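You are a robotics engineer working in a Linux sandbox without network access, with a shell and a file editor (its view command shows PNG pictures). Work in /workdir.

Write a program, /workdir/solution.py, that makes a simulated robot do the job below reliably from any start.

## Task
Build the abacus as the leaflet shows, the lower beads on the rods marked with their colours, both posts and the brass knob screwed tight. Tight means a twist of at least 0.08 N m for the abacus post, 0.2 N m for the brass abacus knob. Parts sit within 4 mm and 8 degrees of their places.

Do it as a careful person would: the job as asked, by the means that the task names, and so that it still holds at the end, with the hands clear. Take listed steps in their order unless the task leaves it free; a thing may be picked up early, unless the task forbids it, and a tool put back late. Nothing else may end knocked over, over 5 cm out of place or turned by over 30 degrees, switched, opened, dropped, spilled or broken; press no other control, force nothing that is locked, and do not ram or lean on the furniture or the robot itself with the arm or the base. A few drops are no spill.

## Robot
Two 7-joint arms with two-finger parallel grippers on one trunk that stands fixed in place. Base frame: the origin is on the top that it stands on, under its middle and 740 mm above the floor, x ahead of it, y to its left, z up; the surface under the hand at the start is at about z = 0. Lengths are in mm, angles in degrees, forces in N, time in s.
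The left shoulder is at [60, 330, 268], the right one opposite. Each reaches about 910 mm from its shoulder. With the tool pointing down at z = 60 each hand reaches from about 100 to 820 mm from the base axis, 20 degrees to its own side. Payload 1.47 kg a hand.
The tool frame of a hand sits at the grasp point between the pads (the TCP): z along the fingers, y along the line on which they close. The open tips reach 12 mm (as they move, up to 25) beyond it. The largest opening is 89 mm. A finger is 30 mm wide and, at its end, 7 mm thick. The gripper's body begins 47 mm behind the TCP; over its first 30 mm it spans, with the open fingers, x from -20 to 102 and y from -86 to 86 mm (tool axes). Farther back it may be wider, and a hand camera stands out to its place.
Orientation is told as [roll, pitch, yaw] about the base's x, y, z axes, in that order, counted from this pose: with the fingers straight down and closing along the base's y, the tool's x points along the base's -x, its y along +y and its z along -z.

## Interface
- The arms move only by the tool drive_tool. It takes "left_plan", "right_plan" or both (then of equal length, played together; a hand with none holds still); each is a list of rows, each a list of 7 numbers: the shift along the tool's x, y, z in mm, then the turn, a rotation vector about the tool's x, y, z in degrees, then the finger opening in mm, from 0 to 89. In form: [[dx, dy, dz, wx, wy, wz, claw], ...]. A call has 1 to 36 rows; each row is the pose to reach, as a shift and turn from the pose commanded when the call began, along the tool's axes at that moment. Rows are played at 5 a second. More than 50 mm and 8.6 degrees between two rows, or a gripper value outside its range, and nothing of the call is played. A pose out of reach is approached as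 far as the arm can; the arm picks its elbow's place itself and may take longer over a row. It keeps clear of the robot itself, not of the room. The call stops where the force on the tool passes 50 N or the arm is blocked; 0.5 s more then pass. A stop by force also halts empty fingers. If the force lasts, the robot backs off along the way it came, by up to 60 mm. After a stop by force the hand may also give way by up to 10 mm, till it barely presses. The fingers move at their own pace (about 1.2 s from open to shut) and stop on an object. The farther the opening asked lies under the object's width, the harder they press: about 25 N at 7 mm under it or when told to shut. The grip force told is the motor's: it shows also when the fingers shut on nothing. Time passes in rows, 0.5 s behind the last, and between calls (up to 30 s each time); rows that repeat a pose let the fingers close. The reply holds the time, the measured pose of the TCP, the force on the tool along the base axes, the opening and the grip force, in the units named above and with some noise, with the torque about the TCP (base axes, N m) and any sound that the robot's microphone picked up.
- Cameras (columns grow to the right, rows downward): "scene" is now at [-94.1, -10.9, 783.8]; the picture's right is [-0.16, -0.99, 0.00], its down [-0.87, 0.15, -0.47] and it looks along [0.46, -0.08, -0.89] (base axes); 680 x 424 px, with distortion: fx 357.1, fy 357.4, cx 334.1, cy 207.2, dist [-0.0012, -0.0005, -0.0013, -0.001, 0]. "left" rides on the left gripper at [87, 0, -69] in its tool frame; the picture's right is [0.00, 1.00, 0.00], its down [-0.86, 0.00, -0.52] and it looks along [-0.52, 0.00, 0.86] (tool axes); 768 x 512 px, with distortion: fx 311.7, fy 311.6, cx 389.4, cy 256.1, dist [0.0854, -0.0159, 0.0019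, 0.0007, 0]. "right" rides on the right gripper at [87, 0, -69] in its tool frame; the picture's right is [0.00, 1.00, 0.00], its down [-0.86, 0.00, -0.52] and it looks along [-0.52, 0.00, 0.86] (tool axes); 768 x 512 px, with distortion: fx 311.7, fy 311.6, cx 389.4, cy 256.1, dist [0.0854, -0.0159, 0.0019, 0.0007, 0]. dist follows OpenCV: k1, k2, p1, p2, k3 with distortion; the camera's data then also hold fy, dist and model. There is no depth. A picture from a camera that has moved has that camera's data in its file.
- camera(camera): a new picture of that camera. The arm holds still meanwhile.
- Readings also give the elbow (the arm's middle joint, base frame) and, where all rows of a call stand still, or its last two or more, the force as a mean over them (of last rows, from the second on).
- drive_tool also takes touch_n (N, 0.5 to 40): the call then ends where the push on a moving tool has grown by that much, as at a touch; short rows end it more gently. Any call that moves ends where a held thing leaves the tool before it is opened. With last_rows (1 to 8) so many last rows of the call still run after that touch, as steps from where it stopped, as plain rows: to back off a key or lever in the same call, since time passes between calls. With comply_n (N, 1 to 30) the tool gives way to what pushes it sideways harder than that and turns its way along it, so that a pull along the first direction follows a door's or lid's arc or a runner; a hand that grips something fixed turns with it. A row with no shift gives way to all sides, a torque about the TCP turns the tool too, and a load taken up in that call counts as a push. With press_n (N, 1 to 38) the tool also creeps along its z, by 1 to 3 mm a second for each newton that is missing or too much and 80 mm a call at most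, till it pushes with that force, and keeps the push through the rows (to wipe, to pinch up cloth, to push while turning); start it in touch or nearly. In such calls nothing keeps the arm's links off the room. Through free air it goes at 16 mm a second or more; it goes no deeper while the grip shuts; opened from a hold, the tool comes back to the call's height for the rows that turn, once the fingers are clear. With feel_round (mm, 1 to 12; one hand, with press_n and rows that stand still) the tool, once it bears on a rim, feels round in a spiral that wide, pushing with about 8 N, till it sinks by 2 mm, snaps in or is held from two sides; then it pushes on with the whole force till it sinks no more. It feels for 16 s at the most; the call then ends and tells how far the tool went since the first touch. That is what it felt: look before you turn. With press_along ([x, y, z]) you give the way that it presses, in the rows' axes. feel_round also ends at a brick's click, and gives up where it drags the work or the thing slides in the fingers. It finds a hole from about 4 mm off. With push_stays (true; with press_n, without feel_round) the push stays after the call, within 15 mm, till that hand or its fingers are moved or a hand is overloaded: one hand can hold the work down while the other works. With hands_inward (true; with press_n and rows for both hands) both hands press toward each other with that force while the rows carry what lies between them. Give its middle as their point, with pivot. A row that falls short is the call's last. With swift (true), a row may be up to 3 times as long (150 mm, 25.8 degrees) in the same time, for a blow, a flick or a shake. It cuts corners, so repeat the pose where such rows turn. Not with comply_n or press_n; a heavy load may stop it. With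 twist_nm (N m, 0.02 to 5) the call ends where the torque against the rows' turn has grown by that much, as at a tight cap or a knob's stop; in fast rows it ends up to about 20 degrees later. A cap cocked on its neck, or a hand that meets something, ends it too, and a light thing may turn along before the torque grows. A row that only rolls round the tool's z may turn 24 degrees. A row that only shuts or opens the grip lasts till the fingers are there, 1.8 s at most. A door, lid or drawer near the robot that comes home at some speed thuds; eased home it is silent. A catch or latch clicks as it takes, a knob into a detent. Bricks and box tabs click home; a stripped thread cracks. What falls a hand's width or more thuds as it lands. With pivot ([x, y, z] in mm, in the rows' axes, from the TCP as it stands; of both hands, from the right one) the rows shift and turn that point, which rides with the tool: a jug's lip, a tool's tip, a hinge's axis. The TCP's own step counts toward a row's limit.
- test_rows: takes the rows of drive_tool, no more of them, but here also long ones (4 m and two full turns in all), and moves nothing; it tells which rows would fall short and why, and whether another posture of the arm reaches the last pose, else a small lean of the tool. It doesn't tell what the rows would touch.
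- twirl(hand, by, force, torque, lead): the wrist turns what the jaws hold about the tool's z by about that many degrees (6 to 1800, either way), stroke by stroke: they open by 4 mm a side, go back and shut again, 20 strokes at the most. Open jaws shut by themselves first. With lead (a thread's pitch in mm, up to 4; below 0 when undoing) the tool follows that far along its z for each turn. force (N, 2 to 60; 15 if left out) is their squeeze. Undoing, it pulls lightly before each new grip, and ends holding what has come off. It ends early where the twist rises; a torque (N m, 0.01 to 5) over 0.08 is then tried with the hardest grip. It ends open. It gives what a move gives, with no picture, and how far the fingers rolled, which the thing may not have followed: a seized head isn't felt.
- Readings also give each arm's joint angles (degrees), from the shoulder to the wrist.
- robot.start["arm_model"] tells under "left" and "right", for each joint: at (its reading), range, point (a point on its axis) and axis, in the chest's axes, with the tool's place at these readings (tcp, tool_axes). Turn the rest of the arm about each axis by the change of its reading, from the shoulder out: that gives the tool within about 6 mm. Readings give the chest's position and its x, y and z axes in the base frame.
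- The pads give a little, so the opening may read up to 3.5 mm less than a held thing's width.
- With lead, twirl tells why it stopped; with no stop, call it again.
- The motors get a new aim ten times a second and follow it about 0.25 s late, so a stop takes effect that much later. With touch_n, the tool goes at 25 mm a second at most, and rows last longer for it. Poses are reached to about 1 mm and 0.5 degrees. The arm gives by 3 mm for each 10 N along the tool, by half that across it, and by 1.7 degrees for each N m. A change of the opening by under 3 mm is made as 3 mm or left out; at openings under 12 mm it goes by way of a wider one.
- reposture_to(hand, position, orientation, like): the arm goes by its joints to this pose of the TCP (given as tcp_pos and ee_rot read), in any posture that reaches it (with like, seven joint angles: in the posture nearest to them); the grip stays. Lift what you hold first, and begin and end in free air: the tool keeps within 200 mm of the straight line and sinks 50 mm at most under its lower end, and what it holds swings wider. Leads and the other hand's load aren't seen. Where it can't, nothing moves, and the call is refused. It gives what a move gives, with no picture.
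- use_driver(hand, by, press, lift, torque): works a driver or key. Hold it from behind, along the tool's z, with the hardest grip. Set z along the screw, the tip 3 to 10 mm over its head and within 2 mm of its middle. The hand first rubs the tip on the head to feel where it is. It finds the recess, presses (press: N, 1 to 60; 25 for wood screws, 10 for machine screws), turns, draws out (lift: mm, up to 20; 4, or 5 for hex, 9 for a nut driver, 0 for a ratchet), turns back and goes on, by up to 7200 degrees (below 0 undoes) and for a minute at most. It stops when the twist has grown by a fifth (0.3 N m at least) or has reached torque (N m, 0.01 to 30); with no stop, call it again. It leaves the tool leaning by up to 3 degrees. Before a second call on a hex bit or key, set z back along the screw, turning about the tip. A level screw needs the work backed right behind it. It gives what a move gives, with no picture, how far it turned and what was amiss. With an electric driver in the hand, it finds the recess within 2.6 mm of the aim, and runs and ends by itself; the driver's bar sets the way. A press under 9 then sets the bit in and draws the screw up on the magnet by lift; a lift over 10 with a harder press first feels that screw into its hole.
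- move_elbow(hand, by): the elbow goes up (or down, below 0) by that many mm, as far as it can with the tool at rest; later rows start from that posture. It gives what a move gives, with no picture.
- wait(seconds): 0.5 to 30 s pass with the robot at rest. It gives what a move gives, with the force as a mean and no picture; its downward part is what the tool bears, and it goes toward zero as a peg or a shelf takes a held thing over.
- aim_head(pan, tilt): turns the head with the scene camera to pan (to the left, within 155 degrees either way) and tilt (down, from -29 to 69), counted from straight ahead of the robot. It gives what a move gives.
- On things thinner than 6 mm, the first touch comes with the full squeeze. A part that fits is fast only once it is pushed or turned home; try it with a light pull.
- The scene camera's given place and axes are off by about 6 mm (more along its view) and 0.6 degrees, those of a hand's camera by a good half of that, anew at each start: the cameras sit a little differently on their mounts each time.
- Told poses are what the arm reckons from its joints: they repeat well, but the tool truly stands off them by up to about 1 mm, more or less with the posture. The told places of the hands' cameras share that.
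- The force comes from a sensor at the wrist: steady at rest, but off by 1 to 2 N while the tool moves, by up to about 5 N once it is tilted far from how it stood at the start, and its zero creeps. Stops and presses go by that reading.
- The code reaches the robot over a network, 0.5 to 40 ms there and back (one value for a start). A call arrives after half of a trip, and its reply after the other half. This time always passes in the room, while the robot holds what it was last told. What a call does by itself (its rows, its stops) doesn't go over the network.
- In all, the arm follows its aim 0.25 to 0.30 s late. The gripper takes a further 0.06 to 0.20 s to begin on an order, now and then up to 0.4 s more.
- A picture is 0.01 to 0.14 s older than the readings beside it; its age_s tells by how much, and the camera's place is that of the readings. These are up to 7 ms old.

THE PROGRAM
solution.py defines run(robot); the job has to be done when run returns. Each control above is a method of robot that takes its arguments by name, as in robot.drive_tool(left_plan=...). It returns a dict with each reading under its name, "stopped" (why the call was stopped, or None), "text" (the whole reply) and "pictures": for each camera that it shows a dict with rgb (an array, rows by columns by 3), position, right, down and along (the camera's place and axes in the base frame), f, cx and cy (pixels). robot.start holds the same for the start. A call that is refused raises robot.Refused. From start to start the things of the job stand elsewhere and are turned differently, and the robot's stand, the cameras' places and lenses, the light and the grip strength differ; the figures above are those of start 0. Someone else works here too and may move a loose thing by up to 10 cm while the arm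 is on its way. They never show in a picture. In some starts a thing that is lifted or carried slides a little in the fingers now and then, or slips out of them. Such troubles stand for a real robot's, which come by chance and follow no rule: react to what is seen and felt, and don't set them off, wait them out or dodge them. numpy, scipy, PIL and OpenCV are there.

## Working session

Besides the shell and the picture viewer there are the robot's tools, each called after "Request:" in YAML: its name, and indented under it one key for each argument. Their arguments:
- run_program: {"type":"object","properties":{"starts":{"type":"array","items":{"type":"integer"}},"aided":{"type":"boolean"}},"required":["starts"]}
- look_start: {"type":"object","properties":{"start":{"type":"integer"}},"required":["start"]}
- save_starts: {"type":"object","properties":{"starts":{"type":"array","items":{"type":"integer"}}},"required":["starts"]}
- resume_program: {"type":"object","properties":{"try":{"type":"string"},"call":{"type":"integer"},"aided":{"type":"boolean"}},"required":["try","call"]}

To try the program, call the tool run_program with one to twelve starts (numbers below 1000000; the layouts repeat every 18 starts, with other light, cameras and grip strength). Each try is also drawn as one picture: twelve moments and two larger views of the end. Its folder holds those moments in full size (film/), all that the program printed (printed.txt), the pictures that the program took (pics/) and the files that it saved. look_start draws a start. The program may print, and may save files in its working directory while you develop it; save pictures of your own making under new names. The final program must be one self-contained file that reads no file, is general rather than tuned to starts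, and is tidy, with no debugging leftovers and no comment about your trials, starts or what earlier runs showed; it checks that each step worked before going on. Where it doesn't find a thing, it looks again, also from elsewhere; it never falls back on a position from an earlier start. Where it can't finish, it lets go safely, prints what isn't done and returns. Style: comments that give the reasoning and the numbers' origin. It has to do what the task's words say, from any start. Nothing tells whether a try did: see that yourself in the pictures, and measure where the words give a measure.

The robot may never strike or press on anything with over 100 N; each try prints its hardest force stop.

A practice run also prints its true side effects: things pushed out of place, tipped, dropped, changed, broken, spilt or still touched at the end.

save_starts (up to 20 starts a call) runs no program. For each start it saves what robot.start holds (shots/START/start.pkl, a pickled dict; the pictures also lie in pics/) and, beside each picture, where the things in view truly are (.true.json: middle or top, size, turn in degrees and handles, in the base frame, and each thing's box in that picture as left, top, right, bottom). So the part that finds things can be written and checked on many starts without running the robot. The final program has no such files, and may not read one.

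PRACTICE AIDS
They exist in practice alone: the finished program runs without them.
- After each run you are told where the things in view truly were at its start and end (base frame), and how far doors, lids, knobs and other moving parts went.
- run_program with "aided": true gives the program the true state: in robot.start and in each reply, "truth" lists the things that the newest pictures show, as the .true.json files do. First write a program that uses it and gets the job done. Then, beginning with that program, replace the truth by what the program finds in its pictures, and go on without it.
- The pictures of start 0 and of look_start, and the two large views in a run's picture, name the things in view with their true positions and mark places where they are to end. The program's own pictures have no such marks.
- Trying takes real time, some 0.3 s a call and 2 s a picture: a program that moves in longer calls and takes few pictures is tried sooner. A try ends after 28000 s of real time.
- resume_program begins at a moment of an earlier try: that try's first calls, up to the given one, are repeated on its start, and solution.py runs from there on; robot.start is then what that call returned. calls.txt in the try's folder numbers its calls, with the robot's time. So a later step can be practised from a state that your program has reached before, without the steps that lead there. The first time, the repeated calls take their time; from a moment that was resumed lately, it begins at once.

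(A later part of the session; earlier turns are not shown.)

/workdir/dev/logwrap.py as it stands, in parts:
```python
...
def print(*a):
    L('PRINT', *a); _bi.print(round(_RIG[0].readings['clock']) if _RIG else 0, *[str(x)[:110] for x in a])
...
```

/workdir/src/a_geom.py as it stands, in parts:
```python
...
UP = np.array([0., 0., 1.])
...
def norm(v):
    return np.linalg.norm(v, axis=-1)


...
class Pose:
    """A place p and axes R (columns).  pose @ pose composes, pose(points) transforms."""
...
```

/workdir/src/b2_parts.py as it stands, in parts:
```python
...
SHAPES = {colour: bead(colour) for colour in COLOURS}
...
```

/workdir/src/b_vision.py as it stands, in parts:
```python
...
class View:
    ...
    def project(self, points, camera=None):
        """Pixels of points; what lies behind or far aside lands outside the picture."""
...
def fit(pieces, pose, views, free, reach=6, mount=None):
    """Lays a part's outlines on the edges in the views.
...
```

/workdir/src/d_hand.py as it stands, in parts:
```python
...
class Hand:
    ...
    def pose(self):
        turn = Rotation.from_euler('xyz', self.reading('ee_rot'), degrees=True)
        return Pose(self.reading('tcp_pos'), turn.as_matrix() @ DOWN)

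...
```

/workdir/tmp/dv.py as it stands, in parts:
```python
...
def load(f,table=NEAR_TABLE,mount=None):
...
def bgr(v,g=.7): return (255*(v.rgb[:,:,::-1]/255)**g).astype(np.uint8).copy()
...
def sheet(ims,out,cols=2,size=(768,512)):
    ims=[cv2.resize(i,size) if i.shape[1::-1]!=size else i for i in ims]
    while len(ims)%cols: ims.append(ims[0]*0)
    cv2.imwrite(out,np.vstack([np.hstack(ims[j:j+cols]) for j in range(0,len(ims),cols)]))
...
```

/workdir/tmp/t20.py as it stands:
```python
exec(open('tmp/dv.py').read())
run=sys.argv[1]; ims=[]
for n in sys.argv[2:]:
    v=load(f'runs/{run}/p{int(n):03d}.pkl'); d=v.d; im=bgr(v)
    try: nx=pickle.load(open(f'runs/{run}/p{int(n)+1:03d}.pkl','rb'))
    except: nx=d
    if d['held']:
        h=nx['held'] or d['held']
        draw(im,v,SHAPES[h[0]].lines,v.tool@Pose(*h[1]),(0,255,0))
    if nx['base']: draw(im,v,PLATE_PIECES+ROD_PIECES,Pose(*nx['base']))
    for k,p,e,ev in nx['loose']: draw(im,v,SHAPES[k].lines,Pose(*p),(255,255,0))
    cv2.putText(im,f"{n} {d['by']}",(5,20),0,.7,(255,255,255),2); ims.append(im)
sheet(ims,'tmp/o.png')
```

View /workdir/tmp/o.png

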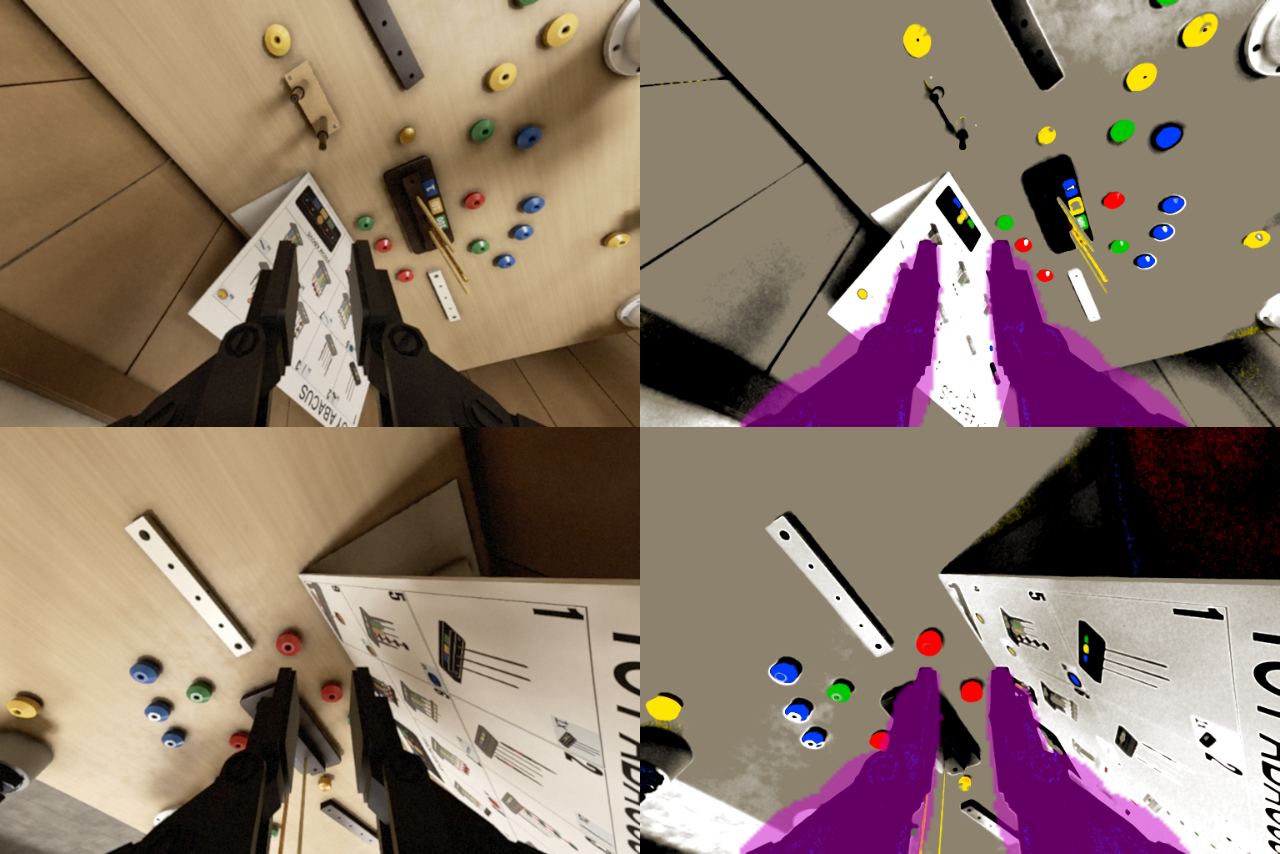

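```bash
cd /workdir; cat > tmp/t40.py <<'E'
exec(open('tmp/dv.py').read())
ims=[]
for run in sorted(glob.glob('runs/014*'),key=lambda x:int(x.split('start')[1])):
    fs=sorted(glob.glob(run+'/p*.pkl'))[:32]; n=0
    for f in fs:
        d=pickle.load(open(f,'rb'))
        if d['by'] not in('pick','sight'): continue
        T=[t for t in d['truth'] or [] if 'post' in t['name'] and 'stand' not in t['name']]
        v=load(f); tp=v.tool.p
        P=[Pose(p[0]) for k,p,e,ev in d['loose'] if k=='post']
        if not P: continue
        p=min(P,key=lambda p:norm(p.p[:2]-tp[:2]))
        if norm(p.p[:2]-tp[:2])>30: continue
        q,s=SHAPES['post'].fit(p,[v],[8,8,0,0,0,0],max(3,14/(norm(p.p+90*UP-v.pose.p)/311)))
        t=min(T,key=lambda t:norm(np.array(t['centre'][:2])-tp[:2]))['centre'] if T else None
        print(f[5:],d['by'],round(tp[2]),p.p[:2],q.p[:2],round(s,2),t)
        if n<3:
            c=v.project(q(np.array([[0,0,100.]])))[0].astype(int); o=(max(c[0]-50,0),max(c[1]-70,0))
            im=cv2.resize(bgr(v)[o[1]:o[1]+140,o[0]:o[0]+100],(200,280),interpolation=cv2.INTER_CUBIC)
            cv2.putText(im,f'{run[14:]} {s:.2f}',(3,15),0,.5,(255,255,255),1); ims.append(im); n+=1 if d['by']=='pick' else 5
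sheet(ims,'tmp/o.png',9,(160,224))
E
python3 tmp/t40.py | awk 'NR%1==0' | cut -c1-140 | head -120
```

```text
014_start1/p011.pkl pick 408 [ 521.76 -260.93] [ 520.5  -261.41] 0.66 None
014_start1/p012.pkl pick 228 [ 520.5 -261.4] [ 520.46 -260.85] 0.7 None
014_start1/p013.pkl sight 228 [ 520.46 -260.85] [ 520.46 -260.85] 0.7 None
014_start1/p014.pkl sight 228 [ 520.46 -260.85] [ 520.37 -261.08] 0.76 None
014_start1/p018.pkl pick 408 [ 521.59 -320.7 ] [ 520.23 -321.15] 0.74 None
014_start1/p019.pkl pick 228 [ 521.59 -320.7 ] [ 520.53 -320.91] 0.75 None
014_start1/p020.pkl sight 228 [ 520.53 -320.91] [ 520.49 -320.9 ] 0.75 None
014_start1/p021.pkl sight 228 [ 520.53 -320.91] [ 520.24 -321.11] 0.73 None
014_start2/p011.pkl pick 409 [ 420.59 -360.13] [ 420.23 -359.85] 0.7 None
014_start2/p012.pkl pick 228 [ 420.23 -359.85] [ 420.29 -359.88] 0.76 None
014_start2/p013.pkl sight 228 [ 420.28 -359.88] [ 420.24 -359.87] 0.78 None
014_start2/p014.pkl sight 227 [ 420.28 -359.88] [ 419.54 -359.73] 0.79 None
014_start2/p018.pkl pick 408 [ 420.28 -419.67] [ 420.29 -419.75] 0.58 None
014_start2/p019.pkl pick 229 [ 420.32 -419.76] [ 420.1  -420.14] 0.72 None
014_start2/p020.pkl sight 229 [ 420.09 -420.15] [ 420.08 -420.17] 0.72 None
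014_start2/p021.pkl sight 228 [ 420.09 -420.15] [ 420.15 -420.31] 0.78 None
014_start2/p026.pkl pick 410 [453.57 -58.66] [454.25 -65.85] 0.08 None
014_start2/p027.pkl pick 408 [398.82 -60.41] [398.82 -60.41] 0.0 None
014_start2/p031.pkl pick 409 [453.92 -58.72] [453.6  -61.01] 0.09 None
014_start2/p032.pkl pick 408 [398.61 -60.86] [398.61 -60.86] 0.0 None
014_start3/p011.pkl pick 407 [ 469.08 -410.74] [ 470.21 -410.21] 0.62 None
014_start3/p012.pkl pick 228 [ 470.2  -410.23] [ 469.52 -409.93] 0.75 None
014_start3/p013.pkl sight 228 [ 469.5  -409.93] [ 469.48 -409.94] 0.75 None
014_start3/p014.pkl sight 228 [ 469.5  -409.93] [ 469.96 -409.98] 0.75 None
014_start3/p018.pkl pick 408 [ 469.31 -469.9 ] [ 470.38 -469.74] 0.71 None
014_start3/p019.pkl pick 228 [ 469.31 -469.9 ] [ 470.24 -469.92] 0.76 None
014_start3/p020.pkl sight 228 [ 470.24 -469.92] [ 470.24 -469.9 ] 0.75 None
014_start3/p021.pkl sight 228 [ 470.24 -469.92] [ 469.97 -469.82] 0.67 None
014_start4/p011.pkl pick 408 [ 521.2  -308.93] [ 520.03 -310.59] 0.7 None
014_start4/p012.pkl pick 229 [ 520.03 -310.58] [ 519.68 -310.55] 0.66 None
014_start4/p013.pkl sight 229 [ 519.68 -310.55] [ 519.67 -310.55] 0.66 None
014_start4/p014.pkl sight 228 [ 519.68 -310.55] [ 520.04 -310.81] 0.74 None
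014_start4/p018.pkl pick 407 [ 519.95 -370.41] [ 520.24 -370.6 ] 0.74 None
014_start4/p019.pkl pick 228 [ 519.95 -370.41] [ 520.11 -370.66] 0.74 None
014_start4/p020.pkl sight 228 [ 520.1  -370.65] [ 520.08 -370.69] 0.74 None
014_start4/p021.pkl sight 228 [ 520.1  -370.65] [ 520.11 -370.33] 0.72 None
014_start5/p017.pkl pick 409 [ 421.54 -370.19] [ 419.96 -370.55] 0.69 None
014_start5/p018.pkl pick 228 [ 419.96 -370.55] [ 419.8  -370.01] 0.66 None
014_start5/p019.pkl sight 228 [ 419.82 -369.99] [ 419.8  -369.98] 0.66 None
014_start5/p020.pkl sight 228 [ 419.82 -369.99] [ 418.35 -369.41] 0.68 None
014_start5/p023.pkl pick 408 [ 419.75 -309.85] [ 419.92 -310.47] 0.71 None
014_start5/p024.pkl pick 228 [ 419.92 -310.47] [ 419.86 -310.04] 0.68 None
014_start5/p025.pkl sight 228 [ 419.77 -309.95] [ 419.74 -309.92] 0.69 None
014_start5/p026.pkl sight 228 [ 419.77 -309.95] [ 419.79 -309.97] 0.7 None
014_start6/p011.pkl pick 408 [ 469.14 -470.03] [ 469.07 -470.15] 0.55 None
014_start6/p012.pkl pick 228 [ 469.08 -470.12] [ 469.82 -469.42] 0.72 None
014_start6/p013.pkl sight 228 [ 469.77 -469.41] [ 469.45 -469.56] 0.72 None
014_start6/p014.pkl sight 228 [ 469.77 -469.41] [ 470.14 -469.47] 0.56 None
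014_start6/p018.pkl pick 407 [ 470.2  -409.26] [ 470.59 -409.36] 0.72 None
014_start6/p019.pkl pick 228 [ 470.2  -409.26] [ 468.61 -410.04] 0.63 None
014_start6/p020.pkl sight 228 [ 469.28 -409.62] [ 467.16 -410.85] 0.58 None
014_start6/p021.pkl sight 228 [ 469.28 -409.62] [ 469.85 -409.64] 0.75 None
014_start7/p011.pkl pick 408 [ 518.93 -311.08] [ 519.43 -310.11] 0.7 None
014_start7/p012.pkl pick 228 [ 519.48 -310.11] [ 519.59 -310.46] 0.78 None
014_start7/p013.pkl sight 228 [ 519.59 -310.46] [ 519.63 -310.48] 0.78 None
014_start7/p014.pkl sight 228 [ 519.59 -310.46] [ 519.75 -310.09] 0.76 None
014_start7/p017.pkl pick 408 [ 519.19 -370.53] [ 520.36 -369.83] 0.74 None
014_start7/p018.pkl pick 227 [ 519.19 -370.53] [ 519.75 -370.22] 0.76 None
014_start7/p019.pkl sight 227 [ 519.75 -370.21] [ 519.87 -370.16] 0.76 None
014_start7/p020.pkl sight 228 [ 519.75 -370.21] [ 519.53 -370.13] 0.76 None
014_start8/p007.pkl pick 409 [ 513.14 -470.29] [ 518.81 -466.39] 0.28 None
014_start8/p009.pkl pick 258 [629.66  24.9 ] [630.19  25.3 ] 0.1 None
014_start8/p012.pkl pick 259 [629.45  24.82] [631.68  22.75] 0.1 None
014_start8/p015.pkl pick 258 [633.24  24.75] [630.01  39.88] 0.14 None
014_start8/p018.pkl pick 258 [632.89  24.9 ] [628.49  41.  ] 0.16 None
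014_start8/p021.pkl pick 258 [633.81  24.83] [629.56  40.77] 0.16 None
014_start9/p007.pkl pick 408 [522.58  -7.29] [520.18  -9.64] 0.5 None
014_start9/p008.pkl pick 228 [520.16  -9.65] [520.2   -9.56] 0.59 None
014_start9/p009.pkl sight 228 [520.2   -9.55] [520.2   -9.51] 0.59 None
014_start9/p010.pkl sight 228 [520.2   -9.55] [520.3   -9.63] 0.77 None
014_start9/p013.pkl pick 379 [520.14 -69.82] [520.23 -69.83] 0.67 None
014_start9/p014.pkl pick 228 [520.24 -69.83] [520.09 -69.77] 0.74 None
014_start9/p015.pkl sight 228 [520.12 -69.78] [520.08 -69.77] 0.74 None
014_start9/p016.pkl sight 228 [520.12 -69.78] [520.05 -69.54] 0.67 None
014_start10/p011.pkl pick 408 [ 518.69 -211.18] [ 519.96 -210.66] 0.64 None
014_start10/p012.pkl pick 228 [ 519.9  -210.74] [ 519.77 -210.41] 0.71 None
014_start10/p013.pkl sight 228 [ 519.77 -210.4 ] [ 519.74 -210.52] 0.7 None
014_start10/p014.pkl sight 228 [ 519.77 -210.4 ] [ 519.47 -210.18] 0.73 None
014_start10/p018.pkl pick 409 [ 519.23 -270.39] [ 519.62 -270.55] 0.63 None
014_start10/p019.pkl pick 228 [ 519.23 -270.39] [ 519.91 -270.51] 0.76 None
014_start10/p020.pkl sight 228 [ 519.9  -270.53] [ 519.96 -270.43] 0.75 None
014_start10/p021.pkl sight 228 [ 519.9  -270.53] [ 518.47 -270.41] 0.66 None
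014_start11/p011.pkl pick 408 [ 519.93 -308.95] [ 520.21 -308.91] 0.7 None
014_start11/p012.pkl pick 228 [ 520.25 -368.75] [ 520.4 -369.4] 0.67 None
014_start11/p013.pkl sight 228 [ 520.4  -369.41] [ 520.4  -369.37] 0.68 None
014_start11/p014.pkl sight 228 [ 520.4  -369.41] [ 520.51 -369.55] 0.72 None
014_start11/p018.pkl pick 408 [ 520.6  -309.49] [ 520.86 -309.16] 0.72 None
014_start11/p019.pkl pick 229 [ 520.84 -309.17] [ 520.25 -309.03] 0.66 None
014_start11/p020.pkl sight 229 [ 520.25 -309.03] [ 520.06 -308.98] 0.66 None
014_start11/p021.pkl sight 228 [ 520.25 -309.03] [ 520.04 -309.38] 0.74 None
014_start13/p011.pkl pick 408 [ 369.19 -358.26] [ 370.58 -359.14] 0.57 None
014_start13/p012.pkl pick 228 [ 370.58 -359.14] [ 369.93 -359.78] 0.63 None
014_start13/p013.pkl sight 228 [ 369.93 -359.78] [ 369.92 -359.73] 0.64 None
014_start13/p014.pkl sight 228 [ 369.93 -359.78] [ 368.63 -359.8 ] 0.61 None
014_start13/p018.pkl pick 408 [ 369.22 -418.52] [ 371.33 -419.02] 0.42 None
014_start13/p021.pkl pick 408 [ 378.14 -427.71] [ 370.26 -418.98] 0.66 None
014_start13/p022.pkl pick 228 [ 370.16 -419.  ] [ 369.96 -419.92] 0.63 None
014_start13/p023.pkl sight 228 [ 370.06 -419.9 ] [ 369.89 -419.93] 0.64 None
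014_start13/p024.pkl sight 227 [ 370.06 -419.9 ] [ 370.09 -419.66] 0.67 None
```

View /workdir/tmp/o.png

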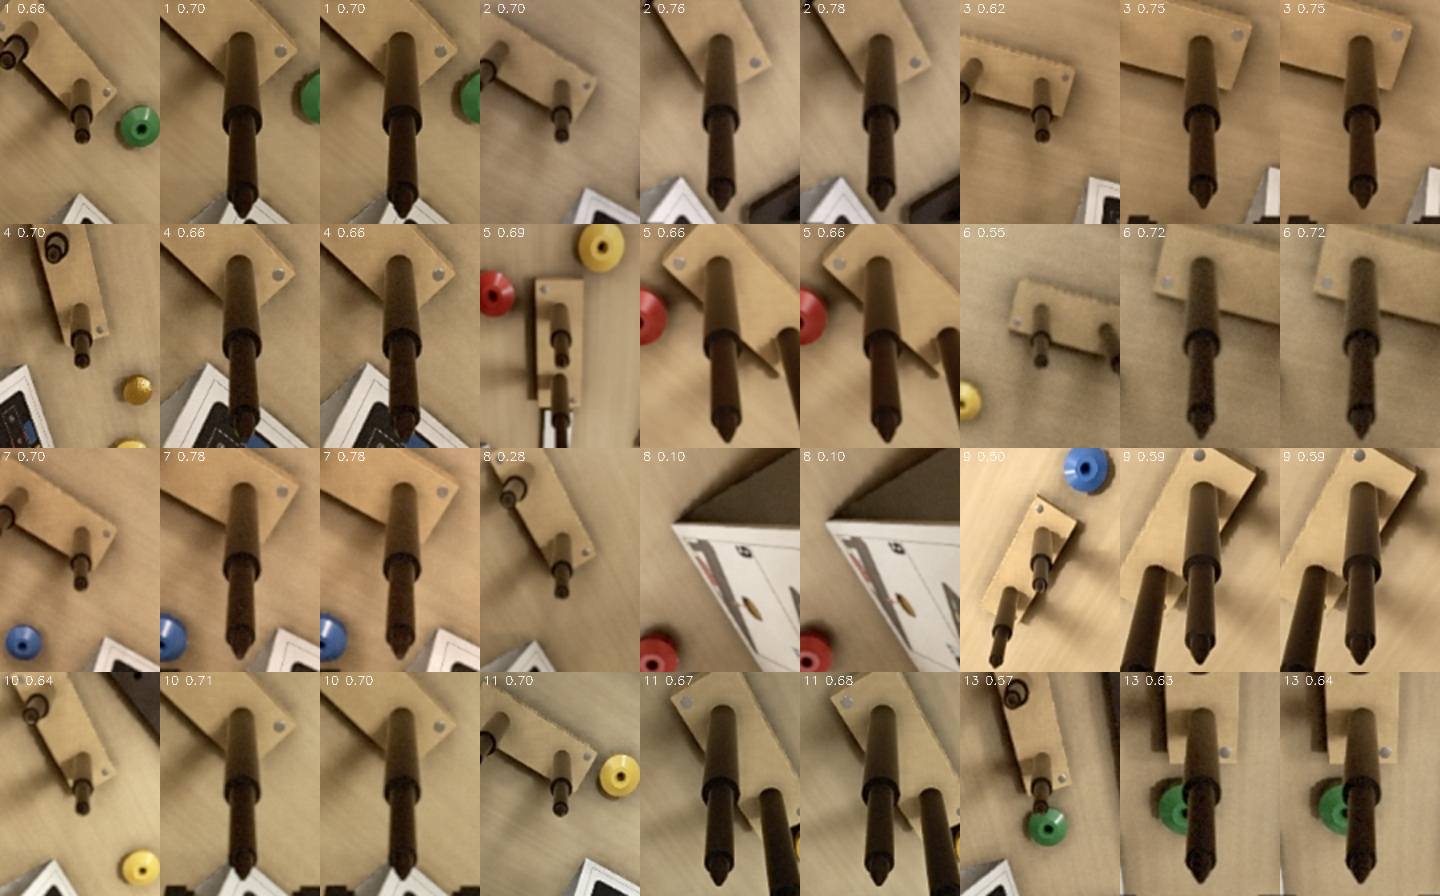

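```bash
cd /workdir; awk '$1>495 && $1<560' runs/014_start4/log.txt | grep -v -E "fit_base|observe" | cut -c1-270; echo; awk '$1>625' runs/014_start13/log.txt | grep -v -E "fit_base|observe|None" | cut -c1-230 | head -90
```

```text
  498.1   repost  r [326.7, -330.0, 1082.2] [179.6, 65.1, -0.7] g45.2 F[-0.2, 0.6, -0.4] q[1, -10, 0, 34, -1, 41, 0]   
  502.0   repost  l [222.2, -324.4, 164.6] [0.2, -25.8, 179.8] g88.7 F[-0.5, 0.0, -0.3] q[66, 62, 4, 34, 20, 94, 68]   
  503.0   PIC 41 left pick
  503.0 best_grip: green [ 155.2 -323.4    0. ][0. 0. 0.] ev 4.3 left cost 25 len 150.0 [ 155.2 -323.4   30.6][  0. -26. 180.] (0.5s)
  504.8   drive_  l [182.2, -322.7, 85.4] [0.0, -26.1, 179.8] g50.0 F[-0.3, 0.1, 0.1] q[72, 56, -1, 57, 26, 77, 63]   
  505.8   PIC 42 left pick
  505.8 best_grip: green [ 155.3 -323.2    0. ][0. 0. 0.] ev 5.0 left cost 23 len 150.0 [ 155.4 -323.2   30.6][  0. -26. 180.] (0.5s)
  505.8   test_rows left hand would fall short: row 3 (row 3: the arm would meet the robot's body; short by 25.0 mm and 0.0 degrees; no clear posture reaches the last pose from here)
  505.8 best_grip: green [ 155.3 -323.2    0. ][0. 0. 0.] ev 5.0 left cost 42 len 210.0 [ 163.5 -321.    29.2][ 0. 50. 15.] (0.5s)
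  508.3   drive_  l [220.7, -323.2, 164.5] [-0.1, -26.1, 179.9] g50.0 F[-0.7, 0.1, -0.5] q[67, 62, 0, 34, 24, 94, 67]   
  512.6   repost  l [319.0, -279.5, 165.2] [0.3, 50.0, 15.5] g50.0 F[-0.8, 0.1, -0.3] q[50, 68, 3, 32, 43, 101, -113]   
  513.6   PIC 43 left pick
  513.6 best_grip: green [ 154.8 -323.7    0. ][0. 0. 0.] ev 5.7 left cost 30 len 210.0 [ 162.9 -321.5   29.2][ 0. 50. 15.] (0.5s)
  516.0   drive_  l [207.4, -309.6, 67.8] [-0.4, 50.1, 14.5] g50.0 F[-0.6, -0.2, -0.1] q[60, 59, 2, 64, 48, 78, -123]   
  517.0   PIC 44 left pick
  517.0 best_grip: green [ 154.6 -323.4    0. ][0. 0. 0.] ev 6.4 left cost 27 len 210.0 [ 162.7 -321.3   29.2][ 0. 50. 15.] (0.5s)
  517.0   test_rows every row is in reach
  519.8   drive_* l [195.0, -316.9, 60.9] [-1.3, 49.5, 14.3] g50.0 F[-0.1, 0.0, -0.6] q[57, 59, 11, 66, 42, 72, -120]  STOP stopped in row 7 (left hand): the arm was blocked; the commanded pose is now the measured one 
  519.8 PRINT Trying again: the fingers met something on their way down
  521.6   drive_  l [317.1, -283.1, 168.3] [-1.3, 49.4, 14.3] g50.0 F[-0.4, 0.2, -0.7] q[48, 66, 11, 36, 36, 97, -112]   
  522.6   PIC 45 left recover
  522.6 best_grip: green [ 154.6 -323.4    0. ][0. 0. 0.] ev 7.2 right cost 54 len 240.0 [ 167.1 -326.8   25.9][  0.  65. -15.] (0.4s)
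  527.4   repost  l [326.7, 330.0, 1081.6] [179.7, 65.3, -0.1] g50.0 F[0.0, 0.0, 0.0] q[-4, -10, 2, 34, 2, 41, 0]   
  531.6   repost  r [377.2, -383.0, 126.8] [-0.2, 64.9, -14.9] g45.2 F[0.0, -0.2, 0.0] q[-58, 54, 59, 98, -19, 116, -147]   
  532.6   PIC 46 right pick
  532.6 best_grip: green [ 154.6 -323.4    0. ][0. 0. 0.] ev 7.9 right cost 46 len 240.0 [ 167.1 -326.8   25.9][  0.  65. -15.] (0.4s)
  535.3   drive_  r [220.6, -340.2, 52.3] [0.5, 65.0, -14.7] g50.3 F[-0.3, 0.1, -0.1] q[-76, 48, 62, 136, -23, 92, -145]   
  536.3   PIC 47 right pick
  536.3 best_grip: green [ 154.4 -323.     0. ][0. 0. 0.] ev 8.5 right cost 43 len 240.0 [ 166.9 -326.3   25.9][  0.  65. -15.] (0.4s)
  536.3   test_rows right hand would fall short: row 2 (row 2: the arm would meet the robot's body; short by 10.0 mm and 0.0 degrees; no clear posture reaches the last pose from here; it does with the tool turned by [2.0, -11.0, -10.0] degrees about the base axes)
  536.3 best_grip: green [ 154.4 -323.     0. ][0. 0. 0.] ev 8.5 right cost 60 len 240.0 [ 163.5 -332.1   25.9][  0.  65. -45.] (0.4s)
  538.6   drive_  r [202.0, -370.4, 51.3] [0.4, 64.9, -44.7] g50.3 F[-0.2, -0.4, -0.2] q[-99, 42, 60, 142, -15, 84, -147]   
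  539.6   PIC 48 right pick
  539.6 best_grip: green [ 154.5 -323.     0. ][0. 0. 0.] ev 9.2 right cost 59 len 240.0 [ 163.7 -332.1   25.9][  0.  65. -45.] (0.4s)
  539.6   test_rows right hand would fall short: row 2 (row 2: the arm would meet the robot's body; short by 30.0 mm and 0.0 degrees; no clear posture reaches the last pose from here)
  539.6 best_grip: None (0.4s)
  543.0   repost  l [317.3, 330.2, 547.3] [-0.1, 0.1, -179.9] g50.0 F[-0.2, 0.2, 0.2] q[-1, -25, 0, 85, 0, 120, 0]   
  545.6   drive_  r [316.3, -486.0, 127.1] [-0.1, 65.1, -45.0] g50.3 F[-0.6, 0.1, 0.2] q[-85, 48, 57, 105, -12, 110, -147]   
  549.2   repost  r [317.4, -329.6, 547.9] [-0.2, 0.1, 180.0] g50.3 F[0.2, 0.4, 0.1] q[0, -25, 0, 85, 0, 120, 0]   
  550.7   aim_he  r [317.7, -329.6, 547.5] [-0.2, 0.0, -180.0] g50.3 F[0.2, 0.4, 0.0] q[0, -25, 0, 85, 0, 120, 0]   
  551.7   PIC 49 scene head_views
  551.7 best_grip: None (0.4s)
  554.0   aim_he  r [317.7, -329.6, 547.5] [-0.2, 0.0, -180.0] g50.3 F[0.1, 0.3, 0.1] q[0, -25, 0, 85, 0, 120, 0]   
  555.0   PIC 50 scene head_views
  555.0 best_grip: None (0.4s)
  558.3   repost  r [328.1, -329.4, 1081.5] [-179.6, 65.3, 0.6] g50.0 F[-0.1, 0.5, -0.5] q[0, -9, 0, 34, 0, 41, 0]   

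  626.6   drive_* r [300.1, -559.0, 26.5] [-0.2, 0.3, 44.6] g50.6 F[0.1, 0.0, 0.3] q[-53, 0, 10, 158, -1, 22, 93]   
  628.0   drive_  r [300.0, -559.0, 26.4] [-0.2, 0.3, 44.6] g34.6 F[0.0, 0.1, 0.4] q[-53, 0, 10, 158, -1, 22, 93]   
  629.9   drive_  r [299.4, -558.0, 265.2] [-0.1, 0.2, 44.7] g34.6 F[0.1, -0.2, -0.1] q[-53, -29, 8, 138, 4, 71, 88]   
  632.5   repost  r [342.6, -88.8, 266.3] [0.1, 0.0, 65.8] g34.6 F[0.3, -0.1, 0.0] q[38, -20, 2, 131, 1, 70, 154]   
  633.6   PIC 64 right measure
  633.6     fit measure sup 0.73 step [-0.3  0.2  0.4  0.  -0.2 -0. ] 
  633.6 find_base: True [343.  -89.5   0. ][  0.    0.  -80.1] (0.0s)
  633.6 measure: True held [ 0.7  0.1 25.6][-0.  -0.1  0. ] (0.1s)
  634.5   drive_  r [343.5, -88.9, 245.7] [0.1, 0.0, 66.2] g34.6 F[0.3, -0.1, 0.1] q[38, -20, 2, 134, 1, 66, 153]   
  635.5   drive_* r [343.3, -89.2, 240.5] [0.1, 0.0, 66.2] g34.6 F[0.1, 0.0, 0.4] q[38, -19, 2, 134, 1, 65, 153]   
  636.2   drive_* r [343.4, -89.1, 237.6] [0.1, 0.0, 66.2] g34.6 F[0.0, 0.1, 0.2] q[38, -19, 3, 135, 1, 64, 153]   
  637.0   drive_* r [343.5, -88.9, 234.4] [0.1, 0.0, 66.2] g34.6 F[0.5, 0.1, 0.2] q[37, -19, 3, 135, 1, 64, 153]   
  638.4   drive_* r [344.1, -89.0, 230.5] [0.0, 0.0, 66.2] g34.6 F[0.0, -0.8, 1.4] q[37, -19, 3, 136, 1, 63, 153]  STOP stopped in row 4 (right hand): the force on the tool changed by as much as was asked; the commanded pose now l
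  639.2   drive_  r [344.3, -89.4, 232.5] [0.1, 0.0, 66.2] g34.6 F[0.2, 0.1, 0.3] q[37, -19, 3, 135, 1, 64, 153]   
  640.0   drive_  r [343.6, -89.2, 244.0] [0.1, 0.0, 66.2] g34.6 F[0.3, -0.1, 0.4] q[37, -20, 3, 134, 1, 66, 153]   
  640.0 PRINT Trying again: the yellow part does not go on
  640.9   drive_  r [343.4, -89.1, 267.0] [0.1, 0.0, 66.2] g34.6 F[0.0, -0.1, 0.2] q[37, -20, 3, 131, 1, 70, 153]   
  642.0   PIC 65 right measure
  642.0     fit measure sup 0.75 step [ 0.3  0.1 -0.3  0.  -0.  -0. ] 
  642.0 find_base: True [343.  -89.8   0. ][  0.    0.  -80.1] (0.0s)
  642.0 measure: True held [ 0.6  0.2 25.7][ 0.  -0.1  0. ] (0.1s)
  642.9   drive_  r [344.0, -88.9, 245.9] [-0.1, 0.3, 65.7] g34.6 F[0.6, 0.0, 0.1] q[36, -19, 4, 133, 1, 66, 154]   
  643.9   drive_* r [343.5, -89.5, 240.6] [-0.3, 0.2, 65.7] g34.6 F[0.3, -0.1, 0.2] q[36, -19, 4, 134, 1, 65, 154]   
  644.7   drive_* r [342.7, -88.6, 237.9] [-0.3, 0.2, 65.7] g34.6 F[0.4, -0.2, 0.5] q[36, -19, 4, 135, 1, 65, 154]   
  645.5   drive_* r [343.7, -90.3, 234.7] [-0.3, 0.2, 65.7] g34.6 F[0.1, -0.2, 0.5] q[36, -19, 4, 135, 1, 64, 154]   
  649.5   drive_* r [343.2, -89.5, 169.7] [-0.3, 0.3, 65.7] g34.6 F[0.7, -4.1, 1.7] q[36, -14, 5, 142, 1, 52, 154]   
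  649.5 insert: yellow at [  0.3  -0.2 144. ][ -0.3   0.2 145.8] (0.0s)
  650.9   drive_  r [343.2, -89.5, 169.5] [-0.3, 0.2, 65.7] g45.1 F[0.3, 0.0, 0.4] q[36, -14, 5, 142, 1, 52, 154]   
  652.2   drive_  r [342.9, -88.3, 265.6] [-0.3, 0.1, 65.7] g45.1 F[0.1, -0.2, 0.5] q[35, -20, 5, 131, 2, 69, 153]   
  653.3   PIC 66 right is_seated
  653.3 find_base: True [343.3 -89.8   0. ][  0.    0.  -80.1] (0.0s)
  653.3 SEAT yellow [0.8, 0.36, 0.41]
  653.3 mount: DONE yellow [ 0.  0. 72.] real 1101 (0.2s)
  655.8   repost  l [316.9, 330.5, 547.0] [-0.1, 0.0, 179.9] g89.0 F[-0.6, -0.2, 0.5] q[-2, -25, 1, 85, 0, 120, -1]   
  659.6   repost  r [317.3, -330.0, 547.8] [0.1, 0.1, 180.0] g45.1 F[0.3, 0.0, 0.4] q[0, -25, 0, 85, 0, 120, 0]   
  661.1   aim_he  r [317.4, -329.8, 547.6] [0.2, 0.0, 180.0] g45.1 F[0.4, 0.0, 0.3] q[0, -25, 0, 85, 0, 120, 0]   
  662.1   PIC 67 scene head_views
  664.1   aim_he  r [317.4, -329.8, 547.6] [0.2, 0.0, 180.0] g45.1 F[0.3, 0.0, 0.3] q[0, -25, 0, 85, 0, 120, 0]   
  665.2   PIC 68 scene head_views
  668.5   repost  r [327.1, -330.1, 1081.7] [179.4, 65.1, -0.6] g45.1 F[6.0, -0.6, 0.7] q[0, -10, 0, 35, 0, 40, 0]   
  671.6   repost  l [317.4, 329.9, 547.2] [-0.1, 0.2, 60.1] g89.0 F[-0.7, -0.1, 0.2] q[0, -25, 0, 85, 0, 120, -120]   
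  672.7   PIC 69 left hand_views
  676.8   repost  l [317.6, 329.9, 547.9] [-0.1, 0.0, -179.9] g89.0 F[-0.3, -0.3, 0.4] q[-2, -25, 1, 85, 0, 120, -1]   
  677.8   PIC 70 left hand_views
  682.0   repost  l [317.6, 330.4, 547.4] [0.1, 0.2, -60.0] g89.0 F[0.0, -0.1, 0.1] q[0, -25, 0, 85, 0, 120, 120]   
  683.1   PIC 71 left hand_views
  687.3   repost  l [327.1, 329.7, 1081.5] [-179.5, 65.1, 0.4] g89.0 F[-0.4, 0.1, 0.3] q[6, -10, -3, 35, -3, 40, 1]   
  690.5   repost  r [317.7, -329.7, 547.4] [0.0, -0.1, -60.1] g45.1 F[0.3, -0.1, 0.4] q[2, -25, -1, 85, -1, 120, -119]   
  691.5   PIC 72 right hand_views
  695.5   repost  r [317.9, -329.9, 547.3] [0.1, -0.1, -179.9] g45.1 F[0.2, -0.2, 0.5] q[-2, -25, 1, 85, 0, 120, -1]   
  696.6   PIC 73 right hand_views
  700.8   repost  r [317.6, -330.2, 546.7] [0.1, -0.1, 59.8] g45.1 F[0.2, -0.2, 0.6] q[1, -25, -1, 85, 0, 120, 120]   
  701.9   PIC 74 right hand_views
  706.4   repost  r [327.1, -329.8, 1082.1] [179.5, 65.1, -0.5] g45.1 F[6.0, -1.0, 1.0] q[6, -10, -3, 34, -4, 40, 1]   
  709.5   repost  l [511.7, 329.8, 450.3] [0.1, -0.1, 59.7] g89.0 F[-0.6, -0.4, 0.5] q[10, 0, -10, 80, 0, 100, -120]   
  710.6   repost  l [586.7, 330.2, 426.1] [0.2, -0.1, 60.1] g89.0 F[0.3, -0.6, 0.3] q[0, 15, 1, 65, 0, 100, -120]   
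  711.6   PIC 75 left hand_views
  713.0   repost  l [511.7, 334.2, 450.0] [0.1, -0.1, 60.7] g89.0 F[-0.5, -0.3, 0.6] q[-1, 0, 0, 80, 0, 100, -120]   
  715.8   repost  l [569.5, 308.6, 427.1] [-2.2, 3.6, 162.3] g89.0 F[-0.8, -1.0, -0.5] q[5, 6, -2, 77, -1, 92, -15]  STOP stopped (left hand): the force on the tool passed its limit at 78 N (the readings are from after the stop); 
  719.2   repost  l [512.6, 329.7, 450.5] [0.1, 0.0, -60.1] g89.0 F[-0.3, 0.1, 0.3] q[6, 0, -6, 80, 0, 100, 120]   
  720.3   repost  l [586.2, 330.2, 426.8] [0.0, 0.0, -60.2] g89.0 F[-0.6, 0.0, 0.4] q[0, 15, 0, 65, 0, 100, 120]   
  721.3   PIC 76 left hand_views
  723.4   repost  l [512.2, 329.8, 450.1] [0.1, 0.0, -60.2] g89.0 F[0.0, 0.2, 0.3] q[0, 0, 0, 80, 0, 100, 120]   
  726.5   repost  l [326.3, 330.2, 1082.0] [179.4, 65.0, -0.6] g89.0 F[-0.7, -0.2, 0.2] q[6, -10, -3, 35, -4, 40, 2]   
  729.7   repost  r [512.0, -330.3, 449.3] [0.0, 0.0, -60.1] g45.1 F[0.4, -0.5, 0.1] q[9, 0, -9, 80, 0, 100, -120]   
  730.8   repost  r [586.3, -330.0, 426.5] [-0.2, 0.0, -60.1] g45.1 F[0.0, -0.1, 0.1] q[-1, 15, 1, 65, 0, 100, -120]   
  731.8   PIC 77 right hand_views
  733.5   repost  r [512.4, -334.8, 450.1] [0.0, 0.0, -60.9] g45.1 F[0.0, 0.0, 0.6] q[-1, 0, 1, 80, 0, 100, -120]   
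  736.2   repost  r [568.8, -312.2, 429.2] [2.0, 2.9, -160.7] g45.1 F[-0.3, 0.5, 0.5] q[4, 7, -2, 76, -1, 94, -17]  STOP stopped (right hand): the force on the tool passed its limit at 66 N (the readings are from after the stop); 
  738.5   repost  r [317.5, -310.4, 547.4] [-0.1, 0.0, -158.4] g45.1 F[0.3, -0.1, 0.3] q[5, -25, -1, 85, 0, 120, -17]   
  741.9   repost  r [587.5, -329.9, 426.5] [0.0, 0.3, 60.2] g45.1 F[0.3, -0.1, 0.2] q[1, 15, -1, 64, 0, 100, 120]   
  742.9   PIC 78 right hand_views
  745.1   repost  r [512.5, -321.6, 449.3] [0.1, -0.2, 61.2] g45.1 F[0.0, 0.0, 0.4] q[2, 0, -1, 80, 0, 100, 120]   
  748.2   repost  r [327.3, -329.9, 1081.9] [179.5, 65.1, -0.5] g45.1 F[5.6, -0.6, 1.0] q[6, -10, -3, 34, -4, 40, 1]   
  751.5   repost  l [362.3, -31.2, 391.4] [-0.1, -0.2, 9.9] g89.0 F[-0.4, 0.1, -0.1] q[38, 0, 12, 90, 0, 90, -120]   
  752.6   PIC 79 left hand_views
  756.8   repost  l [362.8, -31.0, 391.3] [0.0, -0.1, 130.1] g89.0 F[-0.2, -0.4, 0.3] q[37, 0, 13, 90, 0, 90, 0]   
  757.8   PIC 80 left hand_views
  761.8   repost  l [363.0, -30.8, 391.7] [0.0, -0.1, -110.1] g89.0 F[-0.7, -0.2, 0.2] q[36, 0, 14, 90, 0, 90, 120]   
  762.9   PIC 81 left hand_views
  767.0   repost  l [326.3, 330.4, 1082.1] [-179.8, 65.1, 0.3] g89.0 F[-0.4, 0.2, -0.1] q[7, -10, -4, 34, -5, 40, 1]   
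  770.2   repost  r [363.0, 31.6, 390.8] [0.1, -0.1, -10.1] g45.1 F[0.3, 0.0, 0.2] q[41, 0, 9, 90, 0, 90, -120]   
  771.2   PIC 82 right hand_views
  776.2   repost  r [362.8, 31.2, 392.2] [-0.2, -0.2, -129.6] g45.1 F[0.4, 0.1, 0.1] q[40, 0, 10, 90, 0, 90, 0]   
  777.2   PIC 83 right hand_views
  781.3   repost  r [363.0, 30.6, 391.5] [0.0, -0.2, 110.0] g45.1 F[0.4, 0.0, 0.3] q[39, 0, 11, 90, 0, 90, 120]   
  782.4   PIC 84 right hand_views
  782.4 PRINT Stopped: a yellow part within reach is not to be found. Not mounted: yellow, blue, blue, blue, blue, beam, red, red, red, rail, knob.
  786.5   repost  r [327.3, -330.0, 1081.8] [179.6, 65.2, -0.5] g45.1 F[6.5, -0.6, 0.6] q[5, -10, -2, 34, -3, 41, 1]   
```

```bash
cd /workdir; grep find_room runs/014_start*/log.txt | cut -c1-170; python3 tmp/t20.py 014_start13 75 77 67 68
```

```text
runs/014_start1/log.txt:   12.0 find_room: True [378.2 -38.5   0. ][0.  0.  0.1] [595.5  17.6   0. ][0.  0.  0.5] (0.2s)
runs/014_start10/log.txt:   11.9 find_room: True [375.6  45.2   0. ][ 0.  0. -0.] [593.   83.8   0. ][ 0.   0.  -1.1] (0.3s)
runs/014_start11/log.txt:   11.9 find_room: True [380.2 -70.8   0. ][ 0.   0.  -0.3] [603.1 -35.4   0. ][ 0.   0.  -0.9] (0.3s)
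runs/014_start13/log.txt:   12.3 find_room: True [ 217.3 -131.4    0. ][ 0.   0.  -0.2] [446.8 -73.6   0. ][0.  0.  0.3] (0.3s)
runs/014_start2/log.txt:   12.1 find_room: True [ 267.3 -121.8    0. ][ 0.  0. -1.] [496.9 -73.1   0. ][0. 0. 0.] (0.3s)
runs/014_start3/log.txt:   12.0 find_room: True [ 326.8 -178.1    0. ][0.  0.  0.3] [ 542.  -124.6    0. ][ 0.   0.  -0.2] (0.3s)
runs/014_start4/log.txt:   12.3 find_room: True [356.6 -87.7   0. ][0. 0. 0.] [584.1 -69.8   0. ][0.  0.  0.1] (0.3s)
runs/014_start5/log.txt:   12.2 find_room: True [277.7 -90.    0. ][ 0.   0.  -0.8] [500.4 -41.6   0. ][ 0.   0.  -1.1] (0.3s)
runs/014_start6/log.txt:   12.1 find_room: True [ 329.3 -184.6    0. ][0. 0. 0.] [529.4 -59.6   0. ][0.  0.  2.1] (0.3s)
runs/014_start7/log.txt:   12.5 find_room: True [378.1 -74.7   0. ][0.  0.  0.2] [594.4 -25.    0. ][ 0.   0.  -0.6] (0.3s)
runs/014_start8/log.txt:   12.3 find_room: True [ 369.7 -245.     0. ][ 0.   0.  -0.1] [ 597.2 -194.     0. ][0.  0.  0.4] (0.3s)
runs/014_start9/log.txt:   11.7 find_room: True [361.5 231.2   0. ][ 0.   0.  -0.5] [600.5 275.    0. ][ 0.   0.  -0.6] (0.3s)
```

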